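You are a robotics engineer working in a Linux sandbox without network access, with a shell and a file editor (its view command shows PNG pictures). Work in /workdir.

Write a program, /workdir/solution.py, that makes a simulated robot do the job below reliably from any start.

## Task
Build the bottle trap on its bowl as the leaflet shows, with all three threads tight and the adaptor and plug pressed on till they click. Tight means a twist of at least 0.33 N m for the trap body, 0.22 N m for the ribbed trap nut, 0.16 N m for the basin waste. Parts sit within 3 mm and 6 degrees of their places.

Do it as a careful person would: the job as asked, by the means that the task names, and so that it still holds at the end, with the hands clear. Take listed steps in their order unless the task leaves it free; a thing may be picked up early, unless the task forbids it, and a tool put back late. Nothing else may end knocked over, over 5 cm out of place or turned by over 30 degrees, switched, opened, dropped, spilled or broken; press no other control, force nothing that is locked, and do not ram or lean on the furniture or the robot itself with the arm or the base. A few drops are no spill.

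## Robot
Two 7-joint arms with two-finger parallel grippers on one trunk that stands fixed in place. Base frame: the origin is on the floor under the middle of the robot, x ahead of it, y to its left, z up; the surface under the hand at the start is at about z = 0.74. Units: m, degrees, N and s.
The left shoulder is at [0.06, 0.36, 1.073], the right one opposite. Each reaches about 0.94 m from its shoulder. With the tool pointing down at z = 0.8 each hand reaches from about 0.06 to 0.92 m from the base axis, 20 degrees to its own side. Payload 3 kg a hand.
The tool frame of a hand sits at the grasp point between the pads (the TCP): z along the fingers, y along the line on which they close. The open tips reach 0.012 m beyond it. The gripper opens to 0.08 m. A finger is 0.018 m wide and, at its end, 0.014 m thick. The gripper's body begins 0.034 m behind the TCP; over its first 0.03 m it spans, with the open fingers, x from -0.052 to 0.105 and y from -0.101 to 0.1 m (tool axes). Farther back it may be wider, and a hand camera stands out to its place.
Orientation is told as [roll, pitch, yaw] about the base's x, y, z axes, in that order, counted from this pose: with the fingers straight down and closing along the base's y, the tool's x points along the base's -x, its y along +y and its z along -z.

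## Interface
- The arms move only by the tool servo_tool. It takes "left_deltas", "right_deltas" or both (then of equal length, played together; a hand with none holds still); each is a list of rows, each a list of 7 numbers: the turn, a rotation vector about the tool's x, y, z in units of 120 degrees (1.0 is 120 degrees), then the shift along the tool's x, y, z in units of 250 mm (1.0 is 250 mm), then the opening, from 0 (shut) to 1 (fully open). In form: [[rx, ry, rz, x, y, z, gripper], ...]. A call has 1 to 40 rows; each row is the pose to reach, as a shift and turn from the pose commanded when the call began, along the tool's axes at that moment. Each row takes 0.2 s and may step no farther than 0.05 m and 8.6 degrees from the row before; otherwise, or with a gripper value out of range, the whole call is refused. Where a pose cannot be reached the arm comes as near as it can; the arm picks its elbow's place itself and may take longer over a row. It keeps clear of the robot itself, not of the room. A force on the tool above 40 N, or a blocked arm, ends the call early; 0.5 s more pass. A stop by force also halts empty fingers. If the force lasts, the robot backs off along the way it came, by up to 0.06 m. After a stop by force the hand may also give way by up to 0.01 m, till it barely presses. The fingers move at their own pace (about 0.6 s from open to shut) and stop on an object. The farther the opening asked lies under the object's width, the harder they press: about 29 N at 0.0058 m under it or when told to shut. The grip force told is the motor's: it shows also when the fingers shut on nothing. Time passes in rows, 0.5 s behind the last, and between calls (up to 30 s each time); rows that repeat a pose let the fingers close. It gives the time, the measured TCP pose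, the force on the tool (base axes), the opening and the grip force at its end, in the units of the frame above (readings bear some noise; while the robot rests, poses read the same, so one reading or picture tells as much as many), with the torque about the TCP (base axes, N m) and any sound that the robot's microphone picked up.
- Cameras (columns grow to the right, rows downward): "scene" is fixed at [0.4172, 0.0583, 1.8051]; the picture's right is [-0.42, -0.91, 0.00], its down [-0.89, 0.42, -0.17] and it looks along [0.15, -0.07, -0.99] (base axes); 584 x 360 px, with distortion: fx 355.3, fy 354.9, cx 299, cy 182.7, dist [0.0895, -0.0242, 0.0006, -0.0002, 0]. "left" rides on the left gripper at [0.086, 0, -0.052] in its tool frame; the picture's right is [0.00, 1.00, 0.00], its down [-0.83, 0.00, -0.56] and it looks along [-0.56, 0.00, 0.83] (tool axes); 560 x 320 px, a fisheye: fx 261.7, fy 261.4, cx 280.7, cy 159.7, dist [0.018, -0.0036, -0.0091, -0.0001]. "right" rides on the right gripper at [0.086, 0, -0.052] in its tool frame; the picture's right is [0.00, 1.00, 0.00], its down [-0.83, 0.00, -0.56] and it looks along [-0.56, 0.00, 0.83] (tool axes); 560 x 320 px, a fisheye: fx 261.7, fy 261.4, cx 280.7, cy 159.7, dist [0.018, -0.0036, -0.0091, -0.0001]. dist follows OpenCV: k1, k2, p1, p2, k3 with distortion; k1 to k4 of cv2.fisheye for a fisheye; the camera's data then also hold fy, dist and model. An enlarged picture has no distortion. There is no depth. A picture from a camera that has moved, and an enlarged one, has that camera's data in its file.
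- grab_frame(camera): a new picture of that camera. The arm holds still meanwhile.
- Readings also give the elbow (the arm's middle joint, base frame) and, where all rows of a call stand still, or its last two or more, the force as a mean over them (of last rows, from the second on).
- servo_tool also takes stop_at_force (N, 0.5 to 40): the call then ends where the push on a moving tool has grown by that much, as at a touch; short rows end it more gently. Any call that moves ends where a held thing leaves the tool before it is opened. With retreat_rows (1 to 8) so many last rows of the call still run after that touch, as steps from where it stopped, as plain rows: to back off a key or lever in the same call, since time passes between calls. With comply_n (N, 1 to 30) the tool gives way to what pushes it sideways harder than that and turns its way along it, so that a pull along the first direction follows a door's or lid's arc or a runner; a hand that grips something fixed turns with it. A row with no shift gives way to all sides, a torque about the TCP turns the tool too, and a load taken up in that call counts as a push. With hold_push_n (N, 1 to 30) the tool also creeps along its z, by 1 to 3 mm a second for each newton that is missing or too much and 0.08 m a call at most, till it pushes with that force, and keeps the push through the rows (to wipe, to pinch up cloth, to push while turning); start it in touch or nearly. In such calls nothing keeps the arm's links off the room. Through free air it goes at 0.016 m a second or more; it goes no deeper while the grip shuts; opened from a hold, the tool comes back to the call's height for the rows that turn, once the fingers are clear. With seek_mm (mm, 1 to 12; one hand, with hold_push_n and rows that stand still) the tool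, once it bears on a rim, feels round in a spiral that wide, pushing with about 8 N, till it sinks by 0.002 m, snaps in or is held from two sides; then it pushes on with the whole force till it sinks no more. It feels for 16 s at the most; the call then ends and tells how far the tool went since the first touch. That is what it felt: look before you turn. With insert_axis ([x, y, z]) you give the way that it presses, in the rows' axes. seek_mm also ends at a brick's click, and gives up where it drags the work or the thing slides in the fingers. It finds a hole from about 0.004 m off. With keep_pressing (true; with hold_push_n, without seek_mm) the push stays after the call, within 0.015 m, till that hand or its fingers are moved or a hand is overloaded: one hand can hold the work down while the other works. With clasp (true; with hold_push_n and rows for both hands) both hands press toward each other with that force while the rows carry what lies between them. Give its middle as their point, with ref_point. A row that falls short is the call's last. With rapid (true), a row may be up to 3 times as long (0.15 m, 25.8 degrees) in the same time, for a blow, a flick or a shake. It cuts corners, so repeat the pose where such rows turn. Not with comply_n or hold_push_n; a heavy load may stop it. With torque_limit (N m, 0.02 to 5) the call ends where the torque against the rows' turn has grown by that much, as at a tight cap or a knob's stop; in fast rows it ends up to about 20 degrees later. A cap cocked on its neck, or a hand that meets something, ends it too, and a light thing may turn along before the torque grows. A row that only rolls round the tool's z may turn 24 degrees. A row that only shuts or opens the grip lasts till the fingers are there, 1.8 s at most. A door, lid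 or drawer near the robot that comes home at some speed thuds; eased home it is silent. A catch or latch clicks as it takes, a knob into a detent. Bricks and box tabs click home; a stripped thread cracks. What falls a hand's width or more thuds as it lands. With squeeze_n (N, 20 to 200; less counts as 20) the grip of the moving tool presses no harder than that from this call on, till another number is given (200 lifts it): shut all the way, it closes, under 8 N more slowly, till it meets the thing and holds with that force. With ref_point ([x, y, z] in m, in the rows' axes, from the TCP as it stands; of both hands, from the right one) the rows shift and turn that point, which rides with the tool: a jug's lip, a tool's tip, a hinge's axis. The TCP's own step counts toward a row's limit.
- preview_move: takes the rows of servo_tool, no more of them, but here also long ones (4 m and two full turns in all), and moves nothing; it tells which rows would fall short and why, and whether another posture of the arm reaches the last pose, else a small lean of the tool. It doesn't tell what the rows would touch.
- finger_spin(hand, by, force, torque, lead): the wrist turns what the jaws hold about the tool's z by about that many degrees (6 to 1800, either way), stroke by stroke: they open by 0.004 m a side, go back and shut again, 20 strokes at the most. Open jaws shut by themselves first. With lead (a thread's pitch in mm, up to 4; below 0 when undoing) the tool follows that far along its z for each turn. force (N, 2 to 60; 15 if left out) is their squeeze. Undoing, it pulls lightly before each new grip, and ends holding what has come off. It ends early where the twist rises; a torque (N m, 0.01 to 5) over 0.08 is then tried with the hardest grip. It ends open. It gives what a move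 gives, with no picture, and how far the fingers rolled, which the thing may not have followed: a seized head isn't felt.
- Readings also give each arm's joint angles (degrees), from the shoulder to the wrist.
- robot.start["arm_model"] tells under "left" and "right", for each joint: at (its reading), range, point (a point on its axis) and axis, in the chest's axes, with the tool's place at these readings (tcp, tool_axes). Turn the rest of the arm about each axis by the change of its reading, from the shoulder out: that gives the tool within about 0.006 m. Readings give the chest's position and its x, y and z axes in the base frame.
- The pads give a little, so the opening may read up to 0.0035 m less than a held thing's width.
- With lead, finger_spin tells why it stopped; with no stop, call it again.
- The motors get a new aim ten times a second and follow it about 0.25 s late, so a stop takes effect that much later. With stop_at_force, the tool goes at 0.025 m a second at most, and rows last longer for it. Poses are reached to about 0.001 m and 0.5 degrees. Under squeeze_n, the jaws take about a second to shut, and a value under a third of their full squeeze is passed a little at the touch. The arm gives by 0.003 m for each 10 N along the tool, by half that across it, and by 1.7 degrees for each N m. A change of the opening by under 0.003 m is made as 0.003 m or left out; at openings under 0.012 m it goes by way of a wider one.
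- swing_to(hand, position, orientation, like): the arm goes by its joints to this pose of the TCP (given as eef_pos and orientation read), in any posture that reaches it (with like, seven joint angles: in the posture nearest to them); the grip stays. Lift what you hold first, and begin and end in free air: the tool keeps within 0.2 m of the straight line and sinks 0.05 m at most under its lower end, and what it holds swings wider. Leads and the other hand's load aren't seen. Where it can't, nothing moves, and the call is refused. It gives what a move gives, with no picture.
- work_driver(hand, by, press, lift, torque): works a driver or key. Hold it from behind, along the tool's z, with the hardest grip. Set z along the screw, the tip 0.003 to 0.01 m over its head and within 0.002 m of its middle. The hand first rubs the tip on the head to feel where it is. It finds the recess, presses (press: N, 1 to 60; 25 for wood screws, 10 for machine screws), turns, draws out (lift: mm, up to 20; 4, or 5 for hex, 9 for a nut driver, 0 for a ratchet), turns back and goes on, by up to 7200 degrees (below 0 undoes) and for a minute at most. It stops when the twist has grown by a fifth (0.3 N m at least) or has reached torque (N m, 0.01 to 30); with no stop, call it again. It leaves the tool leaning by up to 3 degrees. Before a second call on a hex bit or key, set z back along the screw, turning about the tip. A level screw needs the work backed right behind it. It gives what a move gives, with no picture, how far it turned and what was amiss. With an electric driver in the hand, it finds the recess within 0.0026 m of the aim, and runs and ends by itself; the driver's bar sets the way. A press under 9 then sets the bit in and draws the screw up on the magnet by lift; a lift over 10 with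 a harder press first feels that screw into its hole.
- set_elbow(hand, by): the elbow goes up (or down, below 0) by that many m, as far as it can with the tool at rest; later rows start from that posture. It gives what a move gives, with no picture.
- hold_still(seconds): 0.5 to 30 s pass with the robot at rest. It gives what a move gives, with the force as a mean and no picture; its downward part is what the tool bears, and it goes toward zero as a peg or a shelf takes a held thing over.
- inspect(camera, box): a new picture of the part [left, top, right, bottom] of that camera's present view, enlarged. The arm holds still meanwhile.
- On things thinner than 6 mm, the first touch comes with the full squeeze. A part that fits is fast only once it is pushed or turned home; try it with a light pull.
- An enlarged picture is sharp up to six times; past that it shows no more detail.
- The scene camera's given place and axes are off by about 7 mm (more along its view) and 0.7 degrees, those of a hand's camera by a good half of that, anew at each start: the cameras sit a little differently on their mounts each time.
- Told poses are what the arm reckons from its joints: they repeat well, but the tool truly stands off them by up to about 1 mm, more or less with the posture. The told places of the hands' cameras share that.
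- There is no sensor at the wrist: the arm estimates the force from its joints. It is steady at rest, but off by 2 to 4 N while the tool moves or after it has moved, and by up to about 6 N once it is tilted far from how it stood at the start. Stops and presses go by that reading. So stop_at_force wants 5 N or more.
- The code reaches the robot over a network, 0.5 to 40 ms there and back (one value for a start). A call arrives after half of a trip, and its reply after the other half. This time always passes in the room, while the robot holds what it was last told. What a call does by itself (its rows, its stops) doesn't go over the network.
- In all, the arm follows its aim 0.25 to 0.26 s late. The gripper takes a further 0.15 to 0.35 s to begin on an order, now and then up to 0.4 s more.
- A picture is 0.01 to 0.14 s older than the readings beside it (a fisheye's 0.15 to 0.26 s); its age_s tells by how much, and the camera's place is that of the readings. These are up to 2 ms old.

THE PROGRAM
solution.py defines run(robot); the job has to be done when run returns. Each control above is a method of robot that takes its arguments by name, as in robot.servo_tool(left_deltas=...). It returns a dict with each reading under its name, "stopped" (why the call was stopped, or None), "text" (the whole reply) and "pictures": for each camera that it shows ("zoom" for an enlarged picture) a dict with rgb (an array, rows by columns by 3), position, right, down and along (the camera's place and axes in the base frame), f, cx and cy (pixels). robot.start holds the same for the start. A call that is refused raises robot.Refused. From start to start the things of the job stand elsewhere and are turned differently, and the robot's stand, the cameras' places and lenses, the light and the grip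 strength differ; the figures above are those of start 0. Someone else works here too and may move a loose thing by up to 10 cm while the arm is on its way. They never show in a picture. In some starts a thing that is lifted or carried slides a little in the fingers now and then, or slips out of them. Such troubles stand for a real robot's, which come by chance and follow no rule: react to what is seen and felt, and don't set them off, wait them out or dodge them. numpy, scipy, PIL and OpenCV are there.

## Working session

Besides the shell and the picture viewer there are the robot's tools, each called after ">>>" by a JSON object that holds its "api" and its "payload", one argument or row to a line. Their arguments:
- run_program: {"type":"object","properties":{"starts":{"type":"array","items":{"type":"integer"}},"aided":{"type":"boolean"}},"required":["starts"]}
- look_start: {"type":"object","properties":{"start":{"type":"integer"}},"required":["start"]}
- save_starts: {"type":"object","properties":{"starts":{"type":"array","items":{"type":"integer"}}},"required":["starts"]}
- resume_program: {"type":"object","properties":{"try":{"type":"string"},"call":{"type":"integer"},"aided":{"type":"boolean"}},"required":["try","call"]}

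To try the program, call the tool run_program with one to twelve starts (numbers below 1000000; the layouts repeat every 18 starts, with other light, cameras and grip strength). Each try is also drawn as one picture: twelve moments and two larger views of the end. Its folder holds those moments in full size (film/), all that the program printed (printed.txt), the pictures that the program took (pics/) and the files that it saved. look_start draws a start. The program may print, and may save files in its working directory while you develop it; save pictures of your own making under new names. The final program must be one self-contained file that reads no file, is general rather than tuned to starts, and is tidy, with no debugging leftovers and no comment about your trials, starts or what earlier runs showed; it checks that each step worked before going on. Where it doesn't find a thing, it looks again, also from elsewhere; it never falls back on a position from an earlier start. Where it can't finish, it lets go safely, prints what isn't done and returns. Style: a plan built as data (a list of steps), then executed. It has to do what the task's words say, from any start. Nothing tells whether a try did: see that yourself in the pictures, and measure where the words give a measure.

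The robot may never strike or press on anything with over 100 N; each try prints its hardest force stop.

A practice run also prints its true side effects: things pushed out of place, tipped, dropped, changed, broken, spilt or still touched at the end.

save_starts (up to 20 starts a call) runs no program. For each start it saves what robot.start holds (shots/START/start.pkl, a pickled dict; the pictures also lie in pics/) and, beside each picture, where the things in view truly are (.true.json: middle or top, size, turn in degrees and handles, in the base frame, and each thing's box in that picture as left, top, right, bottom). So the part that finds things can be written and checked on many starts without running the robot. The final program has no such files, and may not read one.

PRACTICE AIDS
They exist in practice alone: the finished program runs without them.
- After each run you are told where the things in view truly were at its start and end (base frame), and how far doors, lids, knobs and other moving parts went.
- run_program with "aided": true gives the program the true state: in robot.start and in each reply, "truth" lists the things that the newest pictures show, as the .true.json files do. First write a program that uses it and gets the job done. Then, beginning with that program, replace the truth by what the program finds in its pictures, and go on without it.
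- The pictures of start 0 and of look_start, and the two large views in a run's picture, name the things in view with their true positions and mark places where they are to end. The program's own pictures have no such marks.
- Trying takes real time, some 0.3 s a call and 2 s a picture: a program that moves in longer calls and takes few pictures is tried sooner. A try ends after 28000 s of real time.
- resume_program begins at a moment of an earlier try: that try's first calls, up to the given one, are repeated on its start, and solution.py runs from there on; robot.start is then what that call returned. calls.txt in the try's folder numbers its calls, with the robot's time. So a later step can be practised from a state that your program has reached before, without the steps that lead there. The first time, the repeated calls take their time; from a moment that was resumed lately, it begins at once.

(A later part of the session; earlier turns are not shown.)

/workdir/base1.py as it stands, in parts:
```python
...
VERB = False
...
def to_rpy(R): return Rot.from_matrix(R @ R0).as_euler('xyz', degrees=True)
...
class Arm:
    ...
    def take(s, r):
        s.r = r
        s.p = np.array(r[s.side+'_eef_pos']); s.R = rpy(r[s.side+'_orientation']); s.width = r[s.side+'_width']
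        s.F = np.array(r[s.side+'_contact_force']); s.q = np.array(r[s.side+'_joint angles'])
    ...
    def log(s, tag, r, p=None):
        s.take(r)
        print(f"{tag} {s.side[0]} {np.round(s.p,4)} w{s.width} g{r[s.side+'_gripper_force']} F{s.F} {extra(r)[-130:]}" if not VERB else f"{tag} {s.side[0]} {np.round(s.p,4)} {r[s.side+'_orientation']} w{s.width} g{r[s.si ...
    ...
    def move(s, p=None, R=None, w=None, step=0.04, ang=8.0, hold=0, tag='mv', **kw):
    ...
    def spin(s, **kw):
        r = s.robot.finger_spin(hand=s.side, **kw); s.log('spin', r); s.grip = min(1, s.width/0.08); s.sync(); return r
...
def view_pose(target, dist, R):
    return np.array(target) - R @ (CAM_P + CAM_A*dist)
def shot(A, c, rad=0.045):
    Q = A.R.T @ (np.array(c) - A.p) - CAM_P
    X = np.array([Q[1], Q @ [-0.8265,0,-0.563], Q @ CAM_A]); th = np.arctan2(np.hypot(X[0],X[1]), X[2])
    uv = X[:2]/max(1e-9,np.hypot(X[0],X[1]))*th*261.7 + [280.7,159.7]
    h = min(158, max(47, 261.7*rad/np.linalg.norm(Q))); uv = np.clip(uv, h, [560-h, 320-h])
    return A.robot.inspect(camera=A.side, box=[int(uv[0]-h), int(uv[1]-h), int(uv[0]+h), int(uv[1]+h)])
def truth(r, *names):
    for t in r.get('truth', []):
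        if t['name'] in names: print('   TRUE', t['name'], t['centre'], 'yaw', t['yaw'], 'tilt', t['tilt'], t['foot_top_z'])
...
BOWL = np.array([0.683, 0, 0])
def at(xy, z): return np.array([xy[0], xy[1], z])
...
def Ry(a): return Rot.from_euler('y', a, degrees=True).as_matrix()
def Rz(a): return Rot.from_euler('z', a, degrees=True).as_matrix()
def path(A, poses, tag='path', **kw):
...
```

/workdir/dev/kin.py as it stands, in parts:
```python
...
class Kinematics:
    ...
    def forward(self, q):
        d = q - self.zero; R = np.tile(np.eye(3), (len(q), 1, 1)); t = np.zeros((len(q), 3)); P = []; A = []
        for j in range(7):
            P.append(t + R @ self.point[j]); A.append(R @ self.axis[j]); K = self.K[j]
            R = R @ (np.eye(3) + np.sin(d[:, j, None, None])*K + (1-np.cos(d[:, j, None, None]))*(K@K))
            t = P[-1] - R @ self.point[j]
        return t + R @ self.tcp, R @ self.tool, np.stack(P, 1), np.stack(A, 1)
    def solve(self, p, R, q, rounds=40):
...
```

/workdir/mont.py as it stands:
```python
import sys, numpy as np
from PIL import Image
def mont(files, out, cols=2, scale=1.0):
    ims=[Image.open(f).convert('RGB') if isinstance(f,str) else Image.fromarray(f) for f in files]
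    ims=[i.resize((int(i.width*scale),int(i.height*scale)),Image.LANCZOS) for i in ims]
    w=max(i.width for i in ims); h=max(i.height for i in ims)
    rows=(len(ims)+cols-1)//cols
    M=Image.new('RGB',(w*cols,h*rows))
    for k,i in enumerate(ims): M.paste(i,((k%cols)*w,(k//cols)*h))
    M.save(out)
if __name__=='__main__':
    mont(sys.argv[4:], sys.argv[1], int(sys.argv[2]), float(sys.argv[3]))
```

```bash
cd /workdir
cat base1.py dev/kin.py - > solution.py <<'EOF'
def swing(A, p, R):
    K = Kinematics(pickle.load(open('/workdir/shots/0/start.pkl','rb'))['arm_model'][A.side], np.array([0.0001,0,1.0731]))
    seeds = np.radians([[0,20,0,120,q5,50,q7] for q5 in (-110,0,110) for q7 in (-150,-45,60)])
    q,e = K.solve(np.array(p), R, seeds); m = np.minimum(q-K.lo, K.hi-q).min(1); k = np.argmax(np.where(e<1e-3, m, -1))
    t0 = time.time()
    r = A.robot.swing_to(hand=A.side, position=[float(x) for x in p], orientation=[float(x) for x in to_rpy(R)], like=[float(x) for x in np.degrees(q[k])])
    A.log('swing', r); print('   like', np.round(np.degrees(q[k])), 'got', A.q, round(time.time()-t0,1)); A.cp, A.cR = np.array(p), R
def run(robot):
    global VERB
    A = Arm(robot, 'left'); B = Arm(robot, 'right'); t0 = time.time(); VERB = True; n = 'basin waste'
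    A.move(w=.075, hold=2); A.move(at(BOWL,1.03))
    R = Rz(-88) @ Ry(-95) @ D; p = at(BOWL,.900)
    swing(A, p - R[:,2]*.09 + [0,.03,.1], R)
    A.move(p - R[:,2]*.07, w=.06); print(A.q); shot(A, at(BOWL,.92), .06)
    A.move(p, step=.01); print(A.q); A.move(w=0, hold=3, squeeze_n=200); shot(A, at(BOWL,.92), .06)
    swing(B, at(BOWL,1.06), Rz(60)@D); B.move(w=.075)
    r = B.move(at(BOWL,.972)); truth(shot(A, at(BOWL,.93), .07), n)
    if abs(B.p[2]-.972) > .002: return
    for k in range(2):
        r = B.spin(by=1500, force=15, torque=.24, lead=2.4); truth(r, n, 'waste adaptor', 'inlet pipe'); print(time.time()-t0, r['left_torque'], r['left_contact_force'])
        if r['stopped'] or 'rose' in r['text']: break
    shot(A, at(BOWL,.93), .07)
    B.move(B.cp+[0,0,.06]); swing(B, [.5,-.3,1.05], D)
    A.move(w=.06, hold=2); A.move(p - R[:,2]*.08); A.move(A.cp+[0,.03,.12])
    n = 'click plug'; s = [.551,.383]
    swing(A, at(s,.95), D); A.move(w=.07); A.move(at(s,.788)); A.move(w=0, hold=2, squeeze_n=40)
    A.move(at(s,1.04)); A.move(at(BOWL,1.04)); A.move(at(BOWL,1.0))
    truth(A.move(at(BOWL,.96), step=.002, stop_at_force=6), n); shot(A, at(BOWL,.96), .04)
    truth(A.move(hold=14, hold_push_n=15), n)
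    truth(A.move(hold=14, hold_push_n=30), n)
    A.move(w=.07, hold=2); truth(A.move(at(BOWL,1.03)), n, 'basin waste'); shot(A, at(BOWL,.96), .04); print(time.time()-t0)
EOF
```

```text
(no output)
```

>>> {"api": "resume_program", "payload": {
  "try": "020_start0",
  "call": 123,
  "aided": true
}}

```text
start 0: the program ran to its end; ended at 473 s after 34 calls; force stops 0; side effects: none; picture: runs/024_start0/film.png
truly, at the start (base frame, m): bowl seal middle [0.573, 0.25, 0.763], turned -90.0 degrees; dip tube middle [0.592, -0.042, 0.776], turned -77.0 degrees; inlet pipe middle [0.672, 0.113, 0.796], turned -77.0 degrees; cone seal middle [0.573, -0.15, 0.763], turned -90.0 degrees; slip ring middle [0.743, 0.15, 0.763], turned -90.0 degrees; trap body middle [0.637, -0.354, 0.778], turned -26.0 degrees; ribbed trap nut middle [0.769, -0.125, 0.762], turned -84.0 degrees; waste adaptor middle [0.654, -0.247, 0.77], turned 133.0 degrees; basin waste middle [0.753, 0.272, 0.776], turned -96.0 degrees; click plug middle [0.551, 0.383, 0.769], turned 106.0 degrees; trap bowl middle [0.683, 0.0, 0.778], turned -90.0 degrees; bottle trap board middle [0.648, 0.0, 0.759], turned -90.0 degrees
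truly, at the end (base frame, m): bowl seal middle [0.683, 0.0, 0.794], turned -90.0 degrees; inlet pipe middle [0.684, 0.0, 0.864], turned -75.0 degrees; trap body middle [0.684, -0.014, 0.834], turned -89.0 degrees; ribbed trap nut middle [0.683, 0.0, 0.873], turned 85.0 degrees; waste adaptor middle [0.684, 0.0, 0.908], turned 135.0 degrees; basin waste middle [0.684, 0.0, 0.936], turned -90.0 degrees; click plug middle [0.684, 0.0, 0.953], turned 106.0 degrees; trap bowl middle [0.683, 0.0, 0.778], turned -90.0 degrees; bottle trap board middle [0.648, 0.0, 0.759], turned -90.0 degrees; bottle trap leaflet middle [0.936, -0.086, 0.873], turned -93.0 degrees
6 [-0.26, -0.31, -0.01] [2.2, -0.3, -5.0]
mv r [0.683  0.0014 1.0252] [-0.2, 0.2, 68.4] w0.0718 g0.0 F[ 0.9  0.2 -1.7] T[-0.06, 0.12, -0.1] t437.6 
swing r [ 0.4999 -0.3002  1.0498] [0.3, -0.1, 0.0] w0.0718 g0.1 F[ 0.8 -0.3 -1.2] T[0.02, 0.05, -0.06] t440.1 
   like [  8. -16.   0. 140.   0.  57.   8.] got [  5.8 -16.5   1.8 139.9   0.9  56.5   7. ] 5.6
mv l [ 0.683  -0.0001  0.9004] [179.2, -85.0, 92.8] w0.0596 g0.1 F[ 1.9 -1.5 -4.4] T[-0.18, -0.02, -0.22] t441.4 
mv l [0.6798 0.0797 0.8939] [178.8, -85.0, 93.2] w0.0596 g0.0 F[ 1.6 -2.4 -4.1] T[-0.05, -0.22, -0.21] t442.6 
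mv l [0.6803 0.1099 1.0129] [-179.7, -85.2, 91.8] w0.0596 g0.1 F[ 2.1 -1.  -4.4] T[-0.13, -0.38, -0.35] t443.9 
swing l [0.5508 0.3823 0.9507] [0.2, 0.1, 0.1] w0.0596 g0.1 F[ 0.5  0.5 -0.9] T[-0.09, -0.17, -0.15] t447.8 
   like [ -3.   1.   0. 138.  -0.  42.  -3.] got [  4.1   0.6  -6.6 137.5  -0.2  42.   -2.3] 2.3
mv l [0.5515 0.3834 0.9506] [0.2, 0.1, 0.1] w0.0697 g0.0 F[ 0.3  0.3 -0.6] T[-0.13, -0.19, -0.02] t448.7 
mv l [0.5509 0.3828 0.7877] [0.2, 0.2, 0.1] w0.0697 g0.1 F[ 0.   1.4 -0.5] T[-0.04, -0.06, 0.12] t450.2 
mv l [0.5508 0.3829 0.7879] [0.2, 0.1, 0.1] w0.0508 g28.9 F[-0.5  0.1 -1.1] T[0.07, -0.32, 0.13] t452.4 
mv l [0.5509 0.3839 1.0402] [0.2, 0.2, 0.1] w0.0508 g28.6 F[ 0.3  0.6 -1.2] T[0.02, -0.13, -0.18] t454.4 
mv l [0.6828 0.0005 1.0394] [0.2, 0.2, 0.1] w0.0508 g29.0 F[ 0.5  0.  -1.6] T[-0.03, 0.03, -0.06] t457.1 
mv l [ 0.6829 -0.0003  0.9998] [0.1, 0.1, 0.1] w0.0508 g29.6 F[ 0.7  0.3 -0.3] T[0.05, -0.02, 0.15] t458.0 
mv l [ 0.6834 -0.0001  0.973 ] [0.2, 0.2, 0.1] w0.0508 g28.8 F[ 0.2 -0.2  0.3] T[0.18, -0.15, 0.14] t462.1 stopped in row 18 (left hand): TOUCH
   TRUE click plug [0.684, 0.0, 0.954] yaw 106.0 tilt 0 [0.937, 0.971]
mv l [ 0.6843 -0.0007  0.9726] [0.0, -0.4, 0.1] w0.0508 g28.3 F[-0.7  0.9 14.1] T[0.15, -0.09, 0.02] t465.6 
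   TRUE click plug [0.685, -0.001, 0.954] yaw 106.0 tilt 0 [0.936, 0.971]
mv l [ 0.6847 -0.001   0.9721] [0.0, -0.4, 0.1] w0.0506 g28.8 F[-3.1  3.  28.8] T[0.34, -0.09, 0.03] t469.1 heard: snap
   TRUE click plug [0.685, -0.001, 0.953] yaw 106.0 tilt 0 [0.936, 0.97]
mv l [ 0.6851 -0.001   0.9727] [0.0, -0.2, 0.2] w0.0697 g0.0 F[ 0.1 -0.9 -0.4] T[0.07, -0.02, -0.14] t471.8 
mv l [0.6815 0.0008 1.0111] [0.1, -0.2, 0.2] w0.0697 g0.0 F[ 0.3  0.1 -0.3] T[0.03, -0.14, 0.02] t472.7 
   TRUE basin waste [0.684, 0.0, 0.936] yaw -90.0 tilt 0 [0.912, 0.96]
   TRUE click plug [0.684, 0.0, 0.953] yaw 106.0 tilt 0 [0.936, 0.97]
334.53798484802246
```

```bash
cd /workdir; d=$(ls -d runs/* | tail -1); python3 mont.py view/a.png 3 0.8 $(ls $d/pics/*zoom.png | tail -6); head -24 $d/printed.txt | cut -c1-250
```

```text
mv l [0.6834 0.0006 0.9668] [-0.2, -0.1, -0.2] w0.0752 g0.0 F[-0.8  0.   0.2] T[-0.01, -0.16, 0.24] t334.1 
mv l [ 0.6831 -0.      1.0293] [-0.2, -0.1, -0.2] w0.0752 g0.1 F[ 0.5 -0.2 -0.7] T[0.08, 0.01, -0.09] t335.0 
swing l [0.6808 0.1202 0.9925] [179.2, -84.9, 92.8] w0.0752 g0.1 F[ 1.4 -1.5 -3.7] T[-0.26, -0.31, -0.11] t339.8 
   like [   3.   35.   -0.  105.   97.   91. -141.] got [   1.3   35.1    2.1  105.1   96.3   89.9 -140.6] 5.4
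mv l [0.681  0.0696 0.8945] [177.7, -84.8, 94.1] w0.0603 g0.1 F[ 1.3 -1.6 -4.1] T[-0.31, -0.2, -0.14] t340.9 
[   4.2   48.2    4.6   98.1   98.4   86.6 -147.4]
mv l [ 0.6831 -0.0005  0.9002] [179.0, -85.0, 92.8] w0.0603 g0.0 F[ 0.9 -1.  -4.5] T[-0.14, -0.01, 0.0] t343.0 
[   9.4   49.7    6.6   94.4  102.6   81.1 -146.3]
mv l [ 0.6832 -0.      0.8999] [179.1, -85.0, 92.7] w0.0407 g29.3 F[ 1.3 -1.4 -3.7] T[-0.14, -0.05, -0.01] t344.9 
swing r [0.6826 0.0006 1.0599] [-0.1, 0.0, 60.1] w0.0658 g0.0 F[ 1.4  1.2 -1.8] T[0.03, 0.24, -0.06] t347.4 
   like [ 30.  33.   0.  74.  -0.  74. -30.] got [ 29.3  32.6   1.1  73.6  -0.7  73.7 -29.7] 6.1
mv r [0.6829 0.0006 1.0601] [-0.1, 0.0, 60.1] w0.0747 g0.0 F[-0.6  0.2 -1.6] T[0.18, 0.1, -0.1] t348.3 
mv r [ 0.6832 -0.0005  0.972 ] [-0.1, -0.1, 60.1] w0.0747 g0.0 F[-0.7  0.7  0.5] T[0.04, 0.0, -0.18] t349.4 
   TRUE basin waste [0.682, 0.001, 0.944] yaw -96.0 tilt 1 [0.92, 0.969]
spin r [0.6822 0.0015 0.9657] [-0.1, 0.2, -80.2] w0.0718 g0.0 F[ 1.4 -1.   0.4] T[0.21, 0.06, -0.03] t414.8 fingers rolled: 1040.0 | strokes: 7
   TRUE inlet pipe [0.683, 0.0, 0.865] yaw -76.0 tilt 0 [0.821, 0.909]
   TRUE waste adaptor [0.683, 0.0, 0.909] yaw 135.0 tilt 0 [0.891, 0.927]
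   TRUE basin waste [0.683, 0.0, 0.937] yaw -57.0 tilt 0 [0.913, 0.962]
220.88090634346008 [-0.18, -0.22, -0.17] [1.6, -0.8, -4.3]
spin r [0.6828 0.002  0.965 ] [-0.2, 0.2, 68.4] w0.0718 g0.0 F[ 3.1  0.9 -2.3] T[-0.1, 0.27, -0.13] t436.7 fingers rolled: 22.0 | strokes: 2 | stopped: the twist at the wrist rose to the torque asked for
   TRUE inlet pipe [0.683, 0.0, 0.865] yaw -76.0 tilt 0 [0.821, 0.909]
   TRUE waste adaptor [0.683, 0.0, 0.909] yaw 135.0 tilt 0 [0.891, 0.927]
   TRUE basin waste [0.683, 0.0, 0.937] yaw -90.0 tilt 0 [0.913, 0.961]
257.87588119506836 [-0.26, -0.31, -0.01] [2.2, -0.3, -5.0]
```

View /workdir/view/a.png

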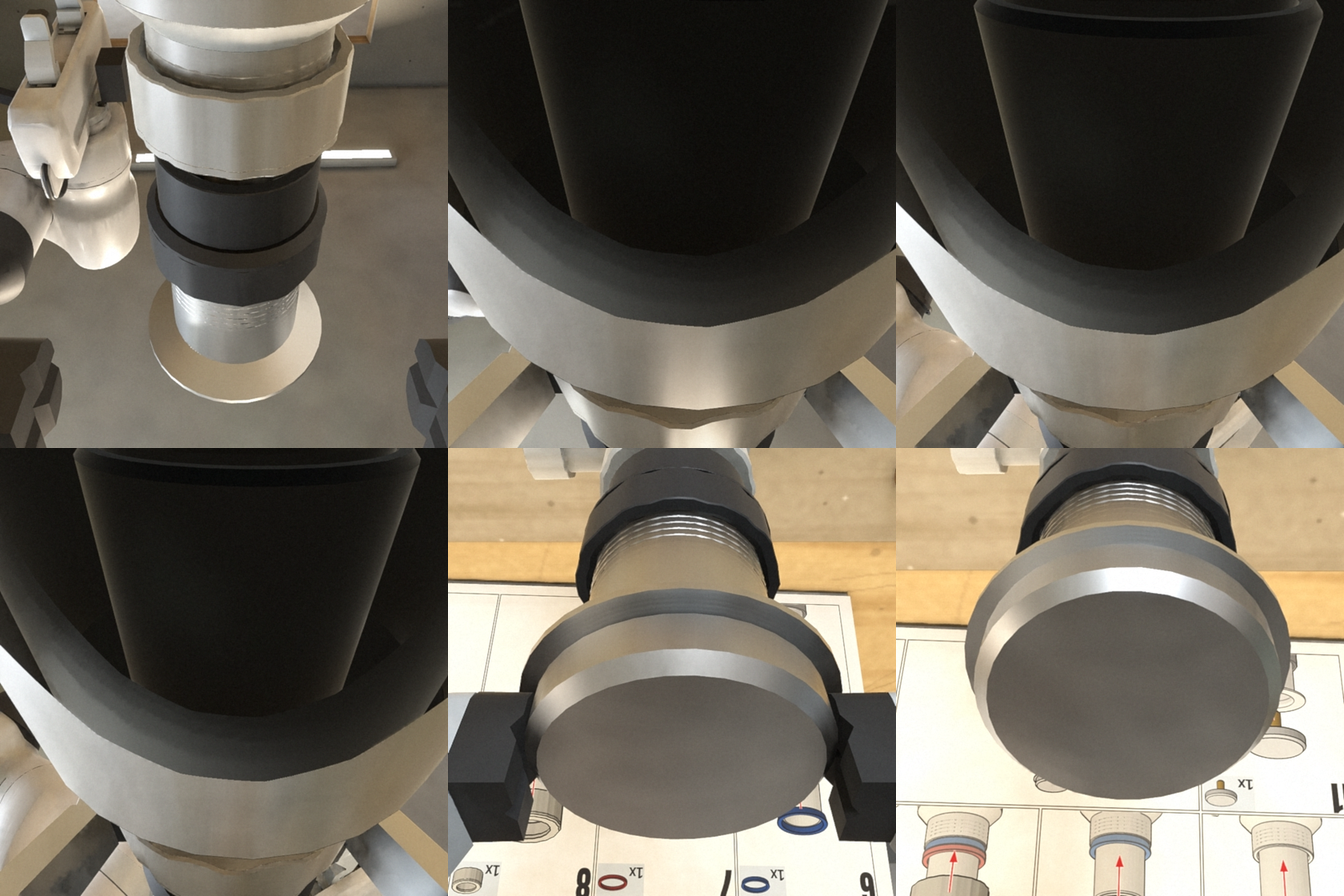

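```bash
cd /workdir
cat base1.py dev/kin.py - > solution.py <<'EOF'
import cv2
def swing(A, p, R):
    K = Kinematics(A.robot.start['arm_model'][A.side], np.array(A.robot.start['chest position']))
    seeds = np.radians([[0,20,0,120,q5,50,q7] for q5 in (-100,0,100) for q7 in (-150,-45,60)])
    q,e = K.solve(np.array(p), R, seeds); m = np.minimum(q-K.lo, K.hi-q).min(1) - .2*np.abs(q[:,4]); k = np.argmax(np.where(e<1e-3, m, -9))
    if e[k] > 1e-3: return False
    try: r = A.robot.swing_to(hand=A.side, position=[float(x) for x in p], orientation=[float(x) for x in to_rpy(R)], like=[float(x) for x in np.degrees(q[k])])
    except A.robot.Refused as x: print('REFUSED', np.round(p,3), x); return False
    A.take(r); A.cp, A.cR = np.array(p), R
    if np.linalg.norm(A.p-p) > .002 or r['stopped']: A.log('swing', r)
    return True
def run(robot):
    L = Arm(robot, 'left'); B = Arm(robot, 'right'); out = []; T = {t['name']: t for t in robot.start['truth']}; t0 = time.time()
    def keep(tag, A, r):
        pic = dict(list(r['pictures'].values())[0]); pic['rgb'] = cv2.imencode('.png', pic['rgb'])[1]
        out.append((tag, A.side, pic, A.p, A.R, A.width))
        for t in r['truth']: T[t['name']] = t
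    park = {'left': [.42,.47,1.15], 'right': [.42,-.5,1.15]}
    for A, y in ((L,.25),(B,-.33)):
        swing(A, [.45,y,1.15], D); keep('wide', A, robot.grab_frame(camera=A.side))
    swing(B, park['right'], D)
    b = np.array([*T['bottle trap board']['centre'][:2], .76]); bowl = b + [.035,0,.025]
    for A, sg in ((L,1),(B,-1)):
        for dy, yaws in ((.4,(30,-30)),(.2,(-30,30)),(0,(-30,))):
            for yaw in yaws:
                R = Rz(sg*yaw)@D
                if swing(A, view_pose(b+[0,sg*dy,0], .42, R), R): keep('tile', A, robot.inspect(camera=A.side, box=[175,55,385,265]))
        az = np.degrees(np.arctan2(bowl[1]-sg*.36, bowl[0]-.06))
        for yaw, pitch, d, side in ((0,-25,.19,0),(70,0,.17,.04),(-70,0,.17,-.04),(0,20,.25,0),(0,0,.17,0),(0,-10,.3,.1)):
            R = Rz(az+yaw)@Ry(pitch)@D
            if swing(A, view_pose(bowl+R[:,1]*side, d, R), R): keep('cal', A, shot(A, bowl, .05))
            else: print('no', A.side, yaw, pitch)
        for n, t in list(T.items()):
            c = np.array(t['centre'])
            if 'board' in n or 'leaflet' in n or 'tile' in n or n == 'trap bowl' or c[2] < .7 or (c[1] > 0) != (sg > 0): continue
            az = np.degrees(np.arctan2(c[1]-sg*.36, c[0]-.06))
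            for yaw in (-45, 45):
                R = Rz(az+yaw)@Ry(-8)@D
                if swing(A, view_pose(c, .21, R), R): keep(n, A, shot(A, c, .03+.5*max(t['size'])))
        swing(A, park[A.side], D)
    pickle.dump((out, T), open('data.pkl','wb')); print(len(out), time.time()-t0)
EOF
```

```text
(no output)
```

>>> {"api": "run_program", "payload": {
  "starts": [111,112,115,116,121,109],
  "aided": true
}}

```text
start 111: the program ran to its end; ended at 123 s after 87 calls; force stops 0; side effects: none; picture: runs/025_start111/film.png
truly, at the start (base frame, m): bowl seal middle [0.423, 0.25, 0.763], turned -90.0 degrees; dip tube middle [0.742, 0.227, 0.764], turned 178.0 degrees; inlet pipe middle [0.473, -0.024, 0.796], turned 98.0 degrees; cone seal middle [0.423, -0.15, 0.763], turned -90.0 degrees; slip ring middle [0.593, 0.15, 0.763], turned -90.0 degrees; trap body middle [0.365, -0.301, 0.777], turned -22.0 degrees; ribbed trap nut middle [0.439, 0.072, 0.762], turned 99.0 degrees; waste adaptor middle [0.618, -0.257, 0.77], turned 87.0 degrees; basin waste middle [0.595, 0.363, 0.776], turned 53.0 degrees; click plug middle [0.424, 0.377, 0.769], turned -117.0 degrees; trap bowl middle [0.533, 0.0, 0.778], turned -90.0 degrees; bottle trap board middle [0.498, 0.0, 0.759], turned -90.0 degrees; bottle trap leaflet middle [0.792, -0.026, 0.873], turned -88.0 degrees
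truly, at the end (base frame, m): bowl seal middle [0.423, 0.25, 0.763], turned -90.0 degrees; dip tube middle [0.742, 0.227, 0.764], turned 178.0 degrees; inlet pipe middle [0.473, -0.024, 0.796], turned 98.0 degrees; cone seal middle [0.423, -0.15, 0.763], turned -90.0 degrees; slip ring middle [0.593, 0.15, 0.763], turned -90.0 degrees; trap body middle [0.365, -0.301, 0.777], turned -22.0 degrees; ribbed trap nut middle [0.439, 0.072, 0.762], turned 99.0 degrees; waste adaptor middle [0.618, -0.257, 0.77], turned 87.0 degrees; basin waste middle [0.595, 0.363, 0.776], turned 53.0 degrees; click plug middle [0.424, 0.377, 0.769], turned -117.0 degrees
42 241.8342297077179

start 112: the program ran to its end; ended at 124 s after 87 calls; force stops 0; side effects: none; picture: runs/025_start112/film.png
truly, at the start (base frame, m): bowl seal middle [0.423, 0.2, 0.763], turned -90.0 degrees; dip tube middle [0.385, -0.021, 0.776], turned -88.0 degrees; inlet pipe middle [0.498, 0.043, 0.796], turned 136.0 degrees; cone seal middle [0.423, -0.2, 0.763], turned -90.0 degrees; slip ring middle [0.593, 0.1, 0.763], turned -90.0 degrees; trap body middle [0.558, -0.349, 0.778], turned 77.0 degrees; ribbed trap nut middle [0.658, -0.097, 0.758], turned 126.0 degrees; waste adaptor middle [0.391, -0.373, 0.77], turned 61.0 degrees; basin waste middle [0.515, 0.179, 0.776], turned -105.0 degrees; click plug middle [0.551, 0.312, 0.769], turned 38.0 degrees; trap bowl middle [0.533, -0.05, 0.778], turned -90.0 degrees; bottle trap board middle [0.498, -0.05, 0.759], turned -90.0 degrees; bottle trap leaflet middle [0.8, -0.05, 0.873], turned -90.0 degrees
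truly, at the end (base frame, m): bowl seal middle [0.423, 0.2, 0.763], turned -90.0 degrees; dip tube middle [0.385, -0.021, 0.776], turned -88.0 degrees; inlet pipe middle [0.498, 0.043, 0.796], turned 136.0 degrees; cone seal middle [0.423, -0.2, 0.763], turned -90.0 degrees; slip ring middle [0.593, 0.1, 0.763], turned -90.0 degrees; trap body middle [0.558, -0.349, 0.778], turned 77.0 degrees; ribbed trap nut middle [0.658, -0.097, 0.758], turned 126.0 degrees; waste adaptor middle [0.391, -0.373, 0.77], turned 61.0 degrees; basin waste middle [0.515, 0.179, 0.776], turned -105.0 degrees; click plug middle [0.551, 0.312, 0.769], turned 38.0 degrees
truly, parts that move: bench leaf turns from 0 (shut) to 90 (open) degrees: -0 at the start, -0 to -0 on the way, -0 at the end
42 257.8559491634369

start 115: the program ran to its end; ended at 124 s after 87 calls; force stops 0; side effects: none; picture: runs/025_start115/film.png
truly, at the start (base frame, m): bowl seal middle [0.623, 0.25, 0.763], turned -90.0 degrees; dip tube middle [0.817, -0.084, 0.776], turned -39.0 degrees; inlet pipe middle [0.696, 0.076, 0.796], turned -14.0 degrees; cone seal middle [0.623, -0.15, 0.763], turned -90.0 degrees; slip ring middle [0.793, 0.15, 0.763], turned -90.0 degrees; trap body middle [0.762, -0.33, 0.778], turned -99.0 degrees; ribbed trap nut middle [0.544, 0.046, 0.76], turned 178.0 degrees; waste adaptor middle [0.689, -0.287, 0.77], turned -180.0 degrees; basin waste middle [0.696, 0.287, 0.776], turned 175.0 degrees; click plug middle [0.618, 0.382, 0.769], turned -54.0 degrees; trap bowl middle [0.733, 0.0, 0.778], turned -90.0 degrees; bottle trap board middle [0.698, 0.0, 0.759], turned -90.0 degrees
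truly, at the end (base frame, m): bowl seal middle [0.623, 0.25, 0.763], turned -90.0 degrees; dip tube middle [0.817, -0.084, 0.776], turned -39.0 degrees; inlet pipe middle [0.696, 0.076, 0.796], turned -14.0 degrees; cone seal middle [0.623, -0.15, 0.763], turned -90.0 degrees; slip ring middle [0.793, 0.15, 0.763], turned -90.0 degrees; trap body middle [0.762, -0.33, 0.778], turned -99.0 degrees; ribbed trap nut middle [0.544, 0.046, 0.76], turned 178.0 degrees; waste adaptor middle [0.689, -0.287, 0.77], turned -180.0 degrees; basin waste middle [0.696, 0.287, 0.776], turned 175.0 degrees; click plug middle [0.618, 0.382, 0.769], turned -54.0 degrees
no left 0 20
no right 0 20
42 265.7757830619812

start 116: the program ran to its end; ended at 120 s after 87 calls; force stops 0; side effects: none; picture: runs/025_start116/film.png
truly, at the start (base frame, m): bowl seal middle [0.623, 0.1, 0.763], turned -90.0 degrees; dip tube middle [0.584, -0.015, 0.776], turned 165.0 degrees; inlet pipe middle [0.667, 0.003, 0.796], turned 98.0 degrees; cone seal middle [0.623, -0.3, 0.763], turned -90.0 degrees; slip ring middle [0.793, 0.0, 0.763], turned -90.0 degrees; trap body middle [0.691, -0.474, 0.778], turned -52.0 degrees; ribbed trap nut middle [0.66, -0.19, 0.762], turned 145.0 degrees; waste adaptor middle [0.57, -0.478, 0.77], turned 73.0 degrees; basin waste middle [0.574, 0.183, 0.776], turned 80.0 degrees; click plug middle [0.788, 0.157, 0.769], turned 17.0 degrees; trap bowl middle [0.733, -0.15, 0.778], turned -90.0 degrees; bottle trap board middle [0.698, -0.15, 0.759], turned -90.0 degrees
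truly, at the end (base frame, m): bowl seal middle [0.623, 0.1, 0.763], turned -90.0 degrees; dip tube middle [0.584, -0.015, 0.776], turned 165.0 degrees; inlet pipe middle [0.667, 0.003, 0.796], turned 98.0 degrees; cone seal middle [0.623, -0.3, 0.763], turned -90.0 degrees; slip ring middle [0.793, 0.0, 0.763], turned -90.0 degrees; trap body middle [0.691, -0.474, 0.778], turned -52.0 degrees; ribbed trap nut middle [0.66, -0.19, 0.762], turned 145.0 degrees; waste adaptor middle [0.57, -0.478, 0.77], turned 73.0 degrees; basin waste middle [0.574, 0.183, 0.776], turned 80.0 degrees; click plug middle [0.788, 0.157, 0.769], turned 17.0 degrees
no left 0 20
no left 0 0
42 260.7744598388672

start 121: the program ran to its end; ended at 130 s after 91 calls; force stops 0; side effects: none; picture: runs/025_start121/film.png
truly, at the start (base frame, m): bowl seal middle [0.423, 0.15, 0.763], turned -90.0 degrees; dip tube middle [0.58, -0.171, 0.776], turned -158.0 degrees; inlet pipe middle [0.473, 0.058, 0.796], turned -23.0 degrees; cone seal middle [0.423, -0.25, 0.763], turned -90.0 degrees; slip ring middle [0.593, 0.05, 0.763], turned -90.0 degrees; trap body middle [0.469, -0.424, 0.778], turned 147.0 degrees; ribbed trap nut middle [0.415, -0.149, 0.762], turned -102.0 degrees; waste adaptor middle [0.602, -0.329, 0.77], turned 78.0 degrees; basin waste middle [0.596, 0.239, 0.776], turned 85.0 degrees; click plug middle [0.539, 0.136, 0.769], turned 144.0 degrees; bottle trap leaflet middle [0.764, -0.207, 0.873], turned -88.0 degrees; trap bowl middle [0.533, -0.1, 0.778], turned -90.0 degrees; bottle trap board middle [0.498, -0.1, 0.759], turned -90.0 degrees
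truly, at the end (base frame, m): bowl seal middle [0.423, 0.15, 0.763], turned -90.0 degrees; dip tube middle [0.58, -0.171, 0.776], turned -158.0 degrees; inlet pipe middle [0.473, 0.058, 0.796], turned -23.0 degrees; cone seal middle [0.423, -0.25, 0.763], turned -90.0 degrees; slip ring middle [0.593, 0.05, 0.763], turned -90.0 degrees; trap body middle [0.469, -0.424, 0.778], turned 147.0 degrees; ribbed trap nut middle [0.415, -0.149, 0.762], turned -102.0 degrees; waste adaptor middle [0.602, -0.329, 0.77], turned 78.0 degrees; basin waste middle [0.596, 0.239, 0.776], turned 85.0 degrees; click plug middle [0.539, 0.136, 0.769], turned 144.0 degrees
44 255.74231600761414

start 109: the program ran to its end; ended at 129 s after 91 calls; force stops 0; side effects: none; picture: runs/025_start109/film.png
truly, at the start (base frame, m): bowl seal middle [0.523, 0.2, 0.763], turned -90.0 degrees; dip tube middle [0.492, -0.069, 0.776], turned -79.0 degrees; inlet pipe middle [0.572, 0.093, 0.796], turned -134.0 degrees; cone seal middle [0.523, -0.2, 0.763], turned -90.0 degrees; slip ring middle [0.693, 0.1, 0.763], turned -90.0 degrees; trap body middle [0.704, -0.328, 0.778], turned 29.0 degrees; ribbed trap nut middle [0.6, -0.152, 0.762], turned -174.0 degrees; waste adaptor middle [0.453, -0.276, 0.77], turned 93.0 degrees; basin waste middle [0.653, 0.178, 0.776], turned 174.0 degrees; click plug middle [0.563, 0.393, 0.757], turned -34.0 degrees; trap bowl middle [0.633, -0.05, 0.778], turned -90.0 degrees; bottle trap board middle [0.598, -0.05, 0.759], turned -90.0 degrees; bottle trap leaflet middle [0.881, -0.017, 0.873], turned -91.0 degrees
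truly, at the end (base frame, m): bowl seal middle [0.523, 0.2, 0.763], turned -90.0 degrees; dip tube middle [0.492, -0.069, 0.776], turned -79.0 degrees; inlet pipe middle [0.572, 0.093, 0.796], turned -134.0 degrees; cone seal middle [0.523, -0.2, 0.763], turned -90.0 degrees; slip ring middle [0.693, 0.1, 0.763], turned -90.0 degrees; trap body middle [0.704, -0.328, 0.778], turned 29.0 degrees; ribbed trap nut middle [0.6, -0.152, 0.762], turned -174.0 degrees; waste adaptor middle [0.453, -0.276, 0.77], turned 93.0 degrees; basin waste middle [0.653, 0.178, 0.776], turned 174.0 degrees; click plug middle [0.563, 0.393, 0.757], turned -34.0 degrees
44 267.9466972351074
```

```bash
cd /workdir; du -sh runs; df -h . | tail -1; cat > dev/data.py <<'EOF'
import pickle, glob, cv2, numpy as np
def load(s):
    out, T = pickle.load(open(sorted(glob.glob(f'/workdir/runs/*_start{s}/data.pkl'))[-1],'rb'))
    for o in out: o[2]['rgb'] = cv2.imdecode(o[2]['rgb'], 1)
    return out, T
STARTS = sorted({int(f.split('start')[1].split('/')[0]) for f in glob.glob('/workdir/runs/*/data.pkl')})
EOF
python3 - <<'EOF'
import sys; sys.path[:0]=['/workdir','/workdir/dev']
from data import *; from mont import mont
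ims=[]
for s in STARTS:
    out,T=load(s); t=[o[2]['rgb'] for o in out if o[0]=='tile']; ims+=[t[i] for i in (0,2,4,9,7,5)]
mont(ims,'view/a.png',6,.5)
EOF
```

```text
497M	runs
/dev/vda        252G  1.9G   80G   3% /
```

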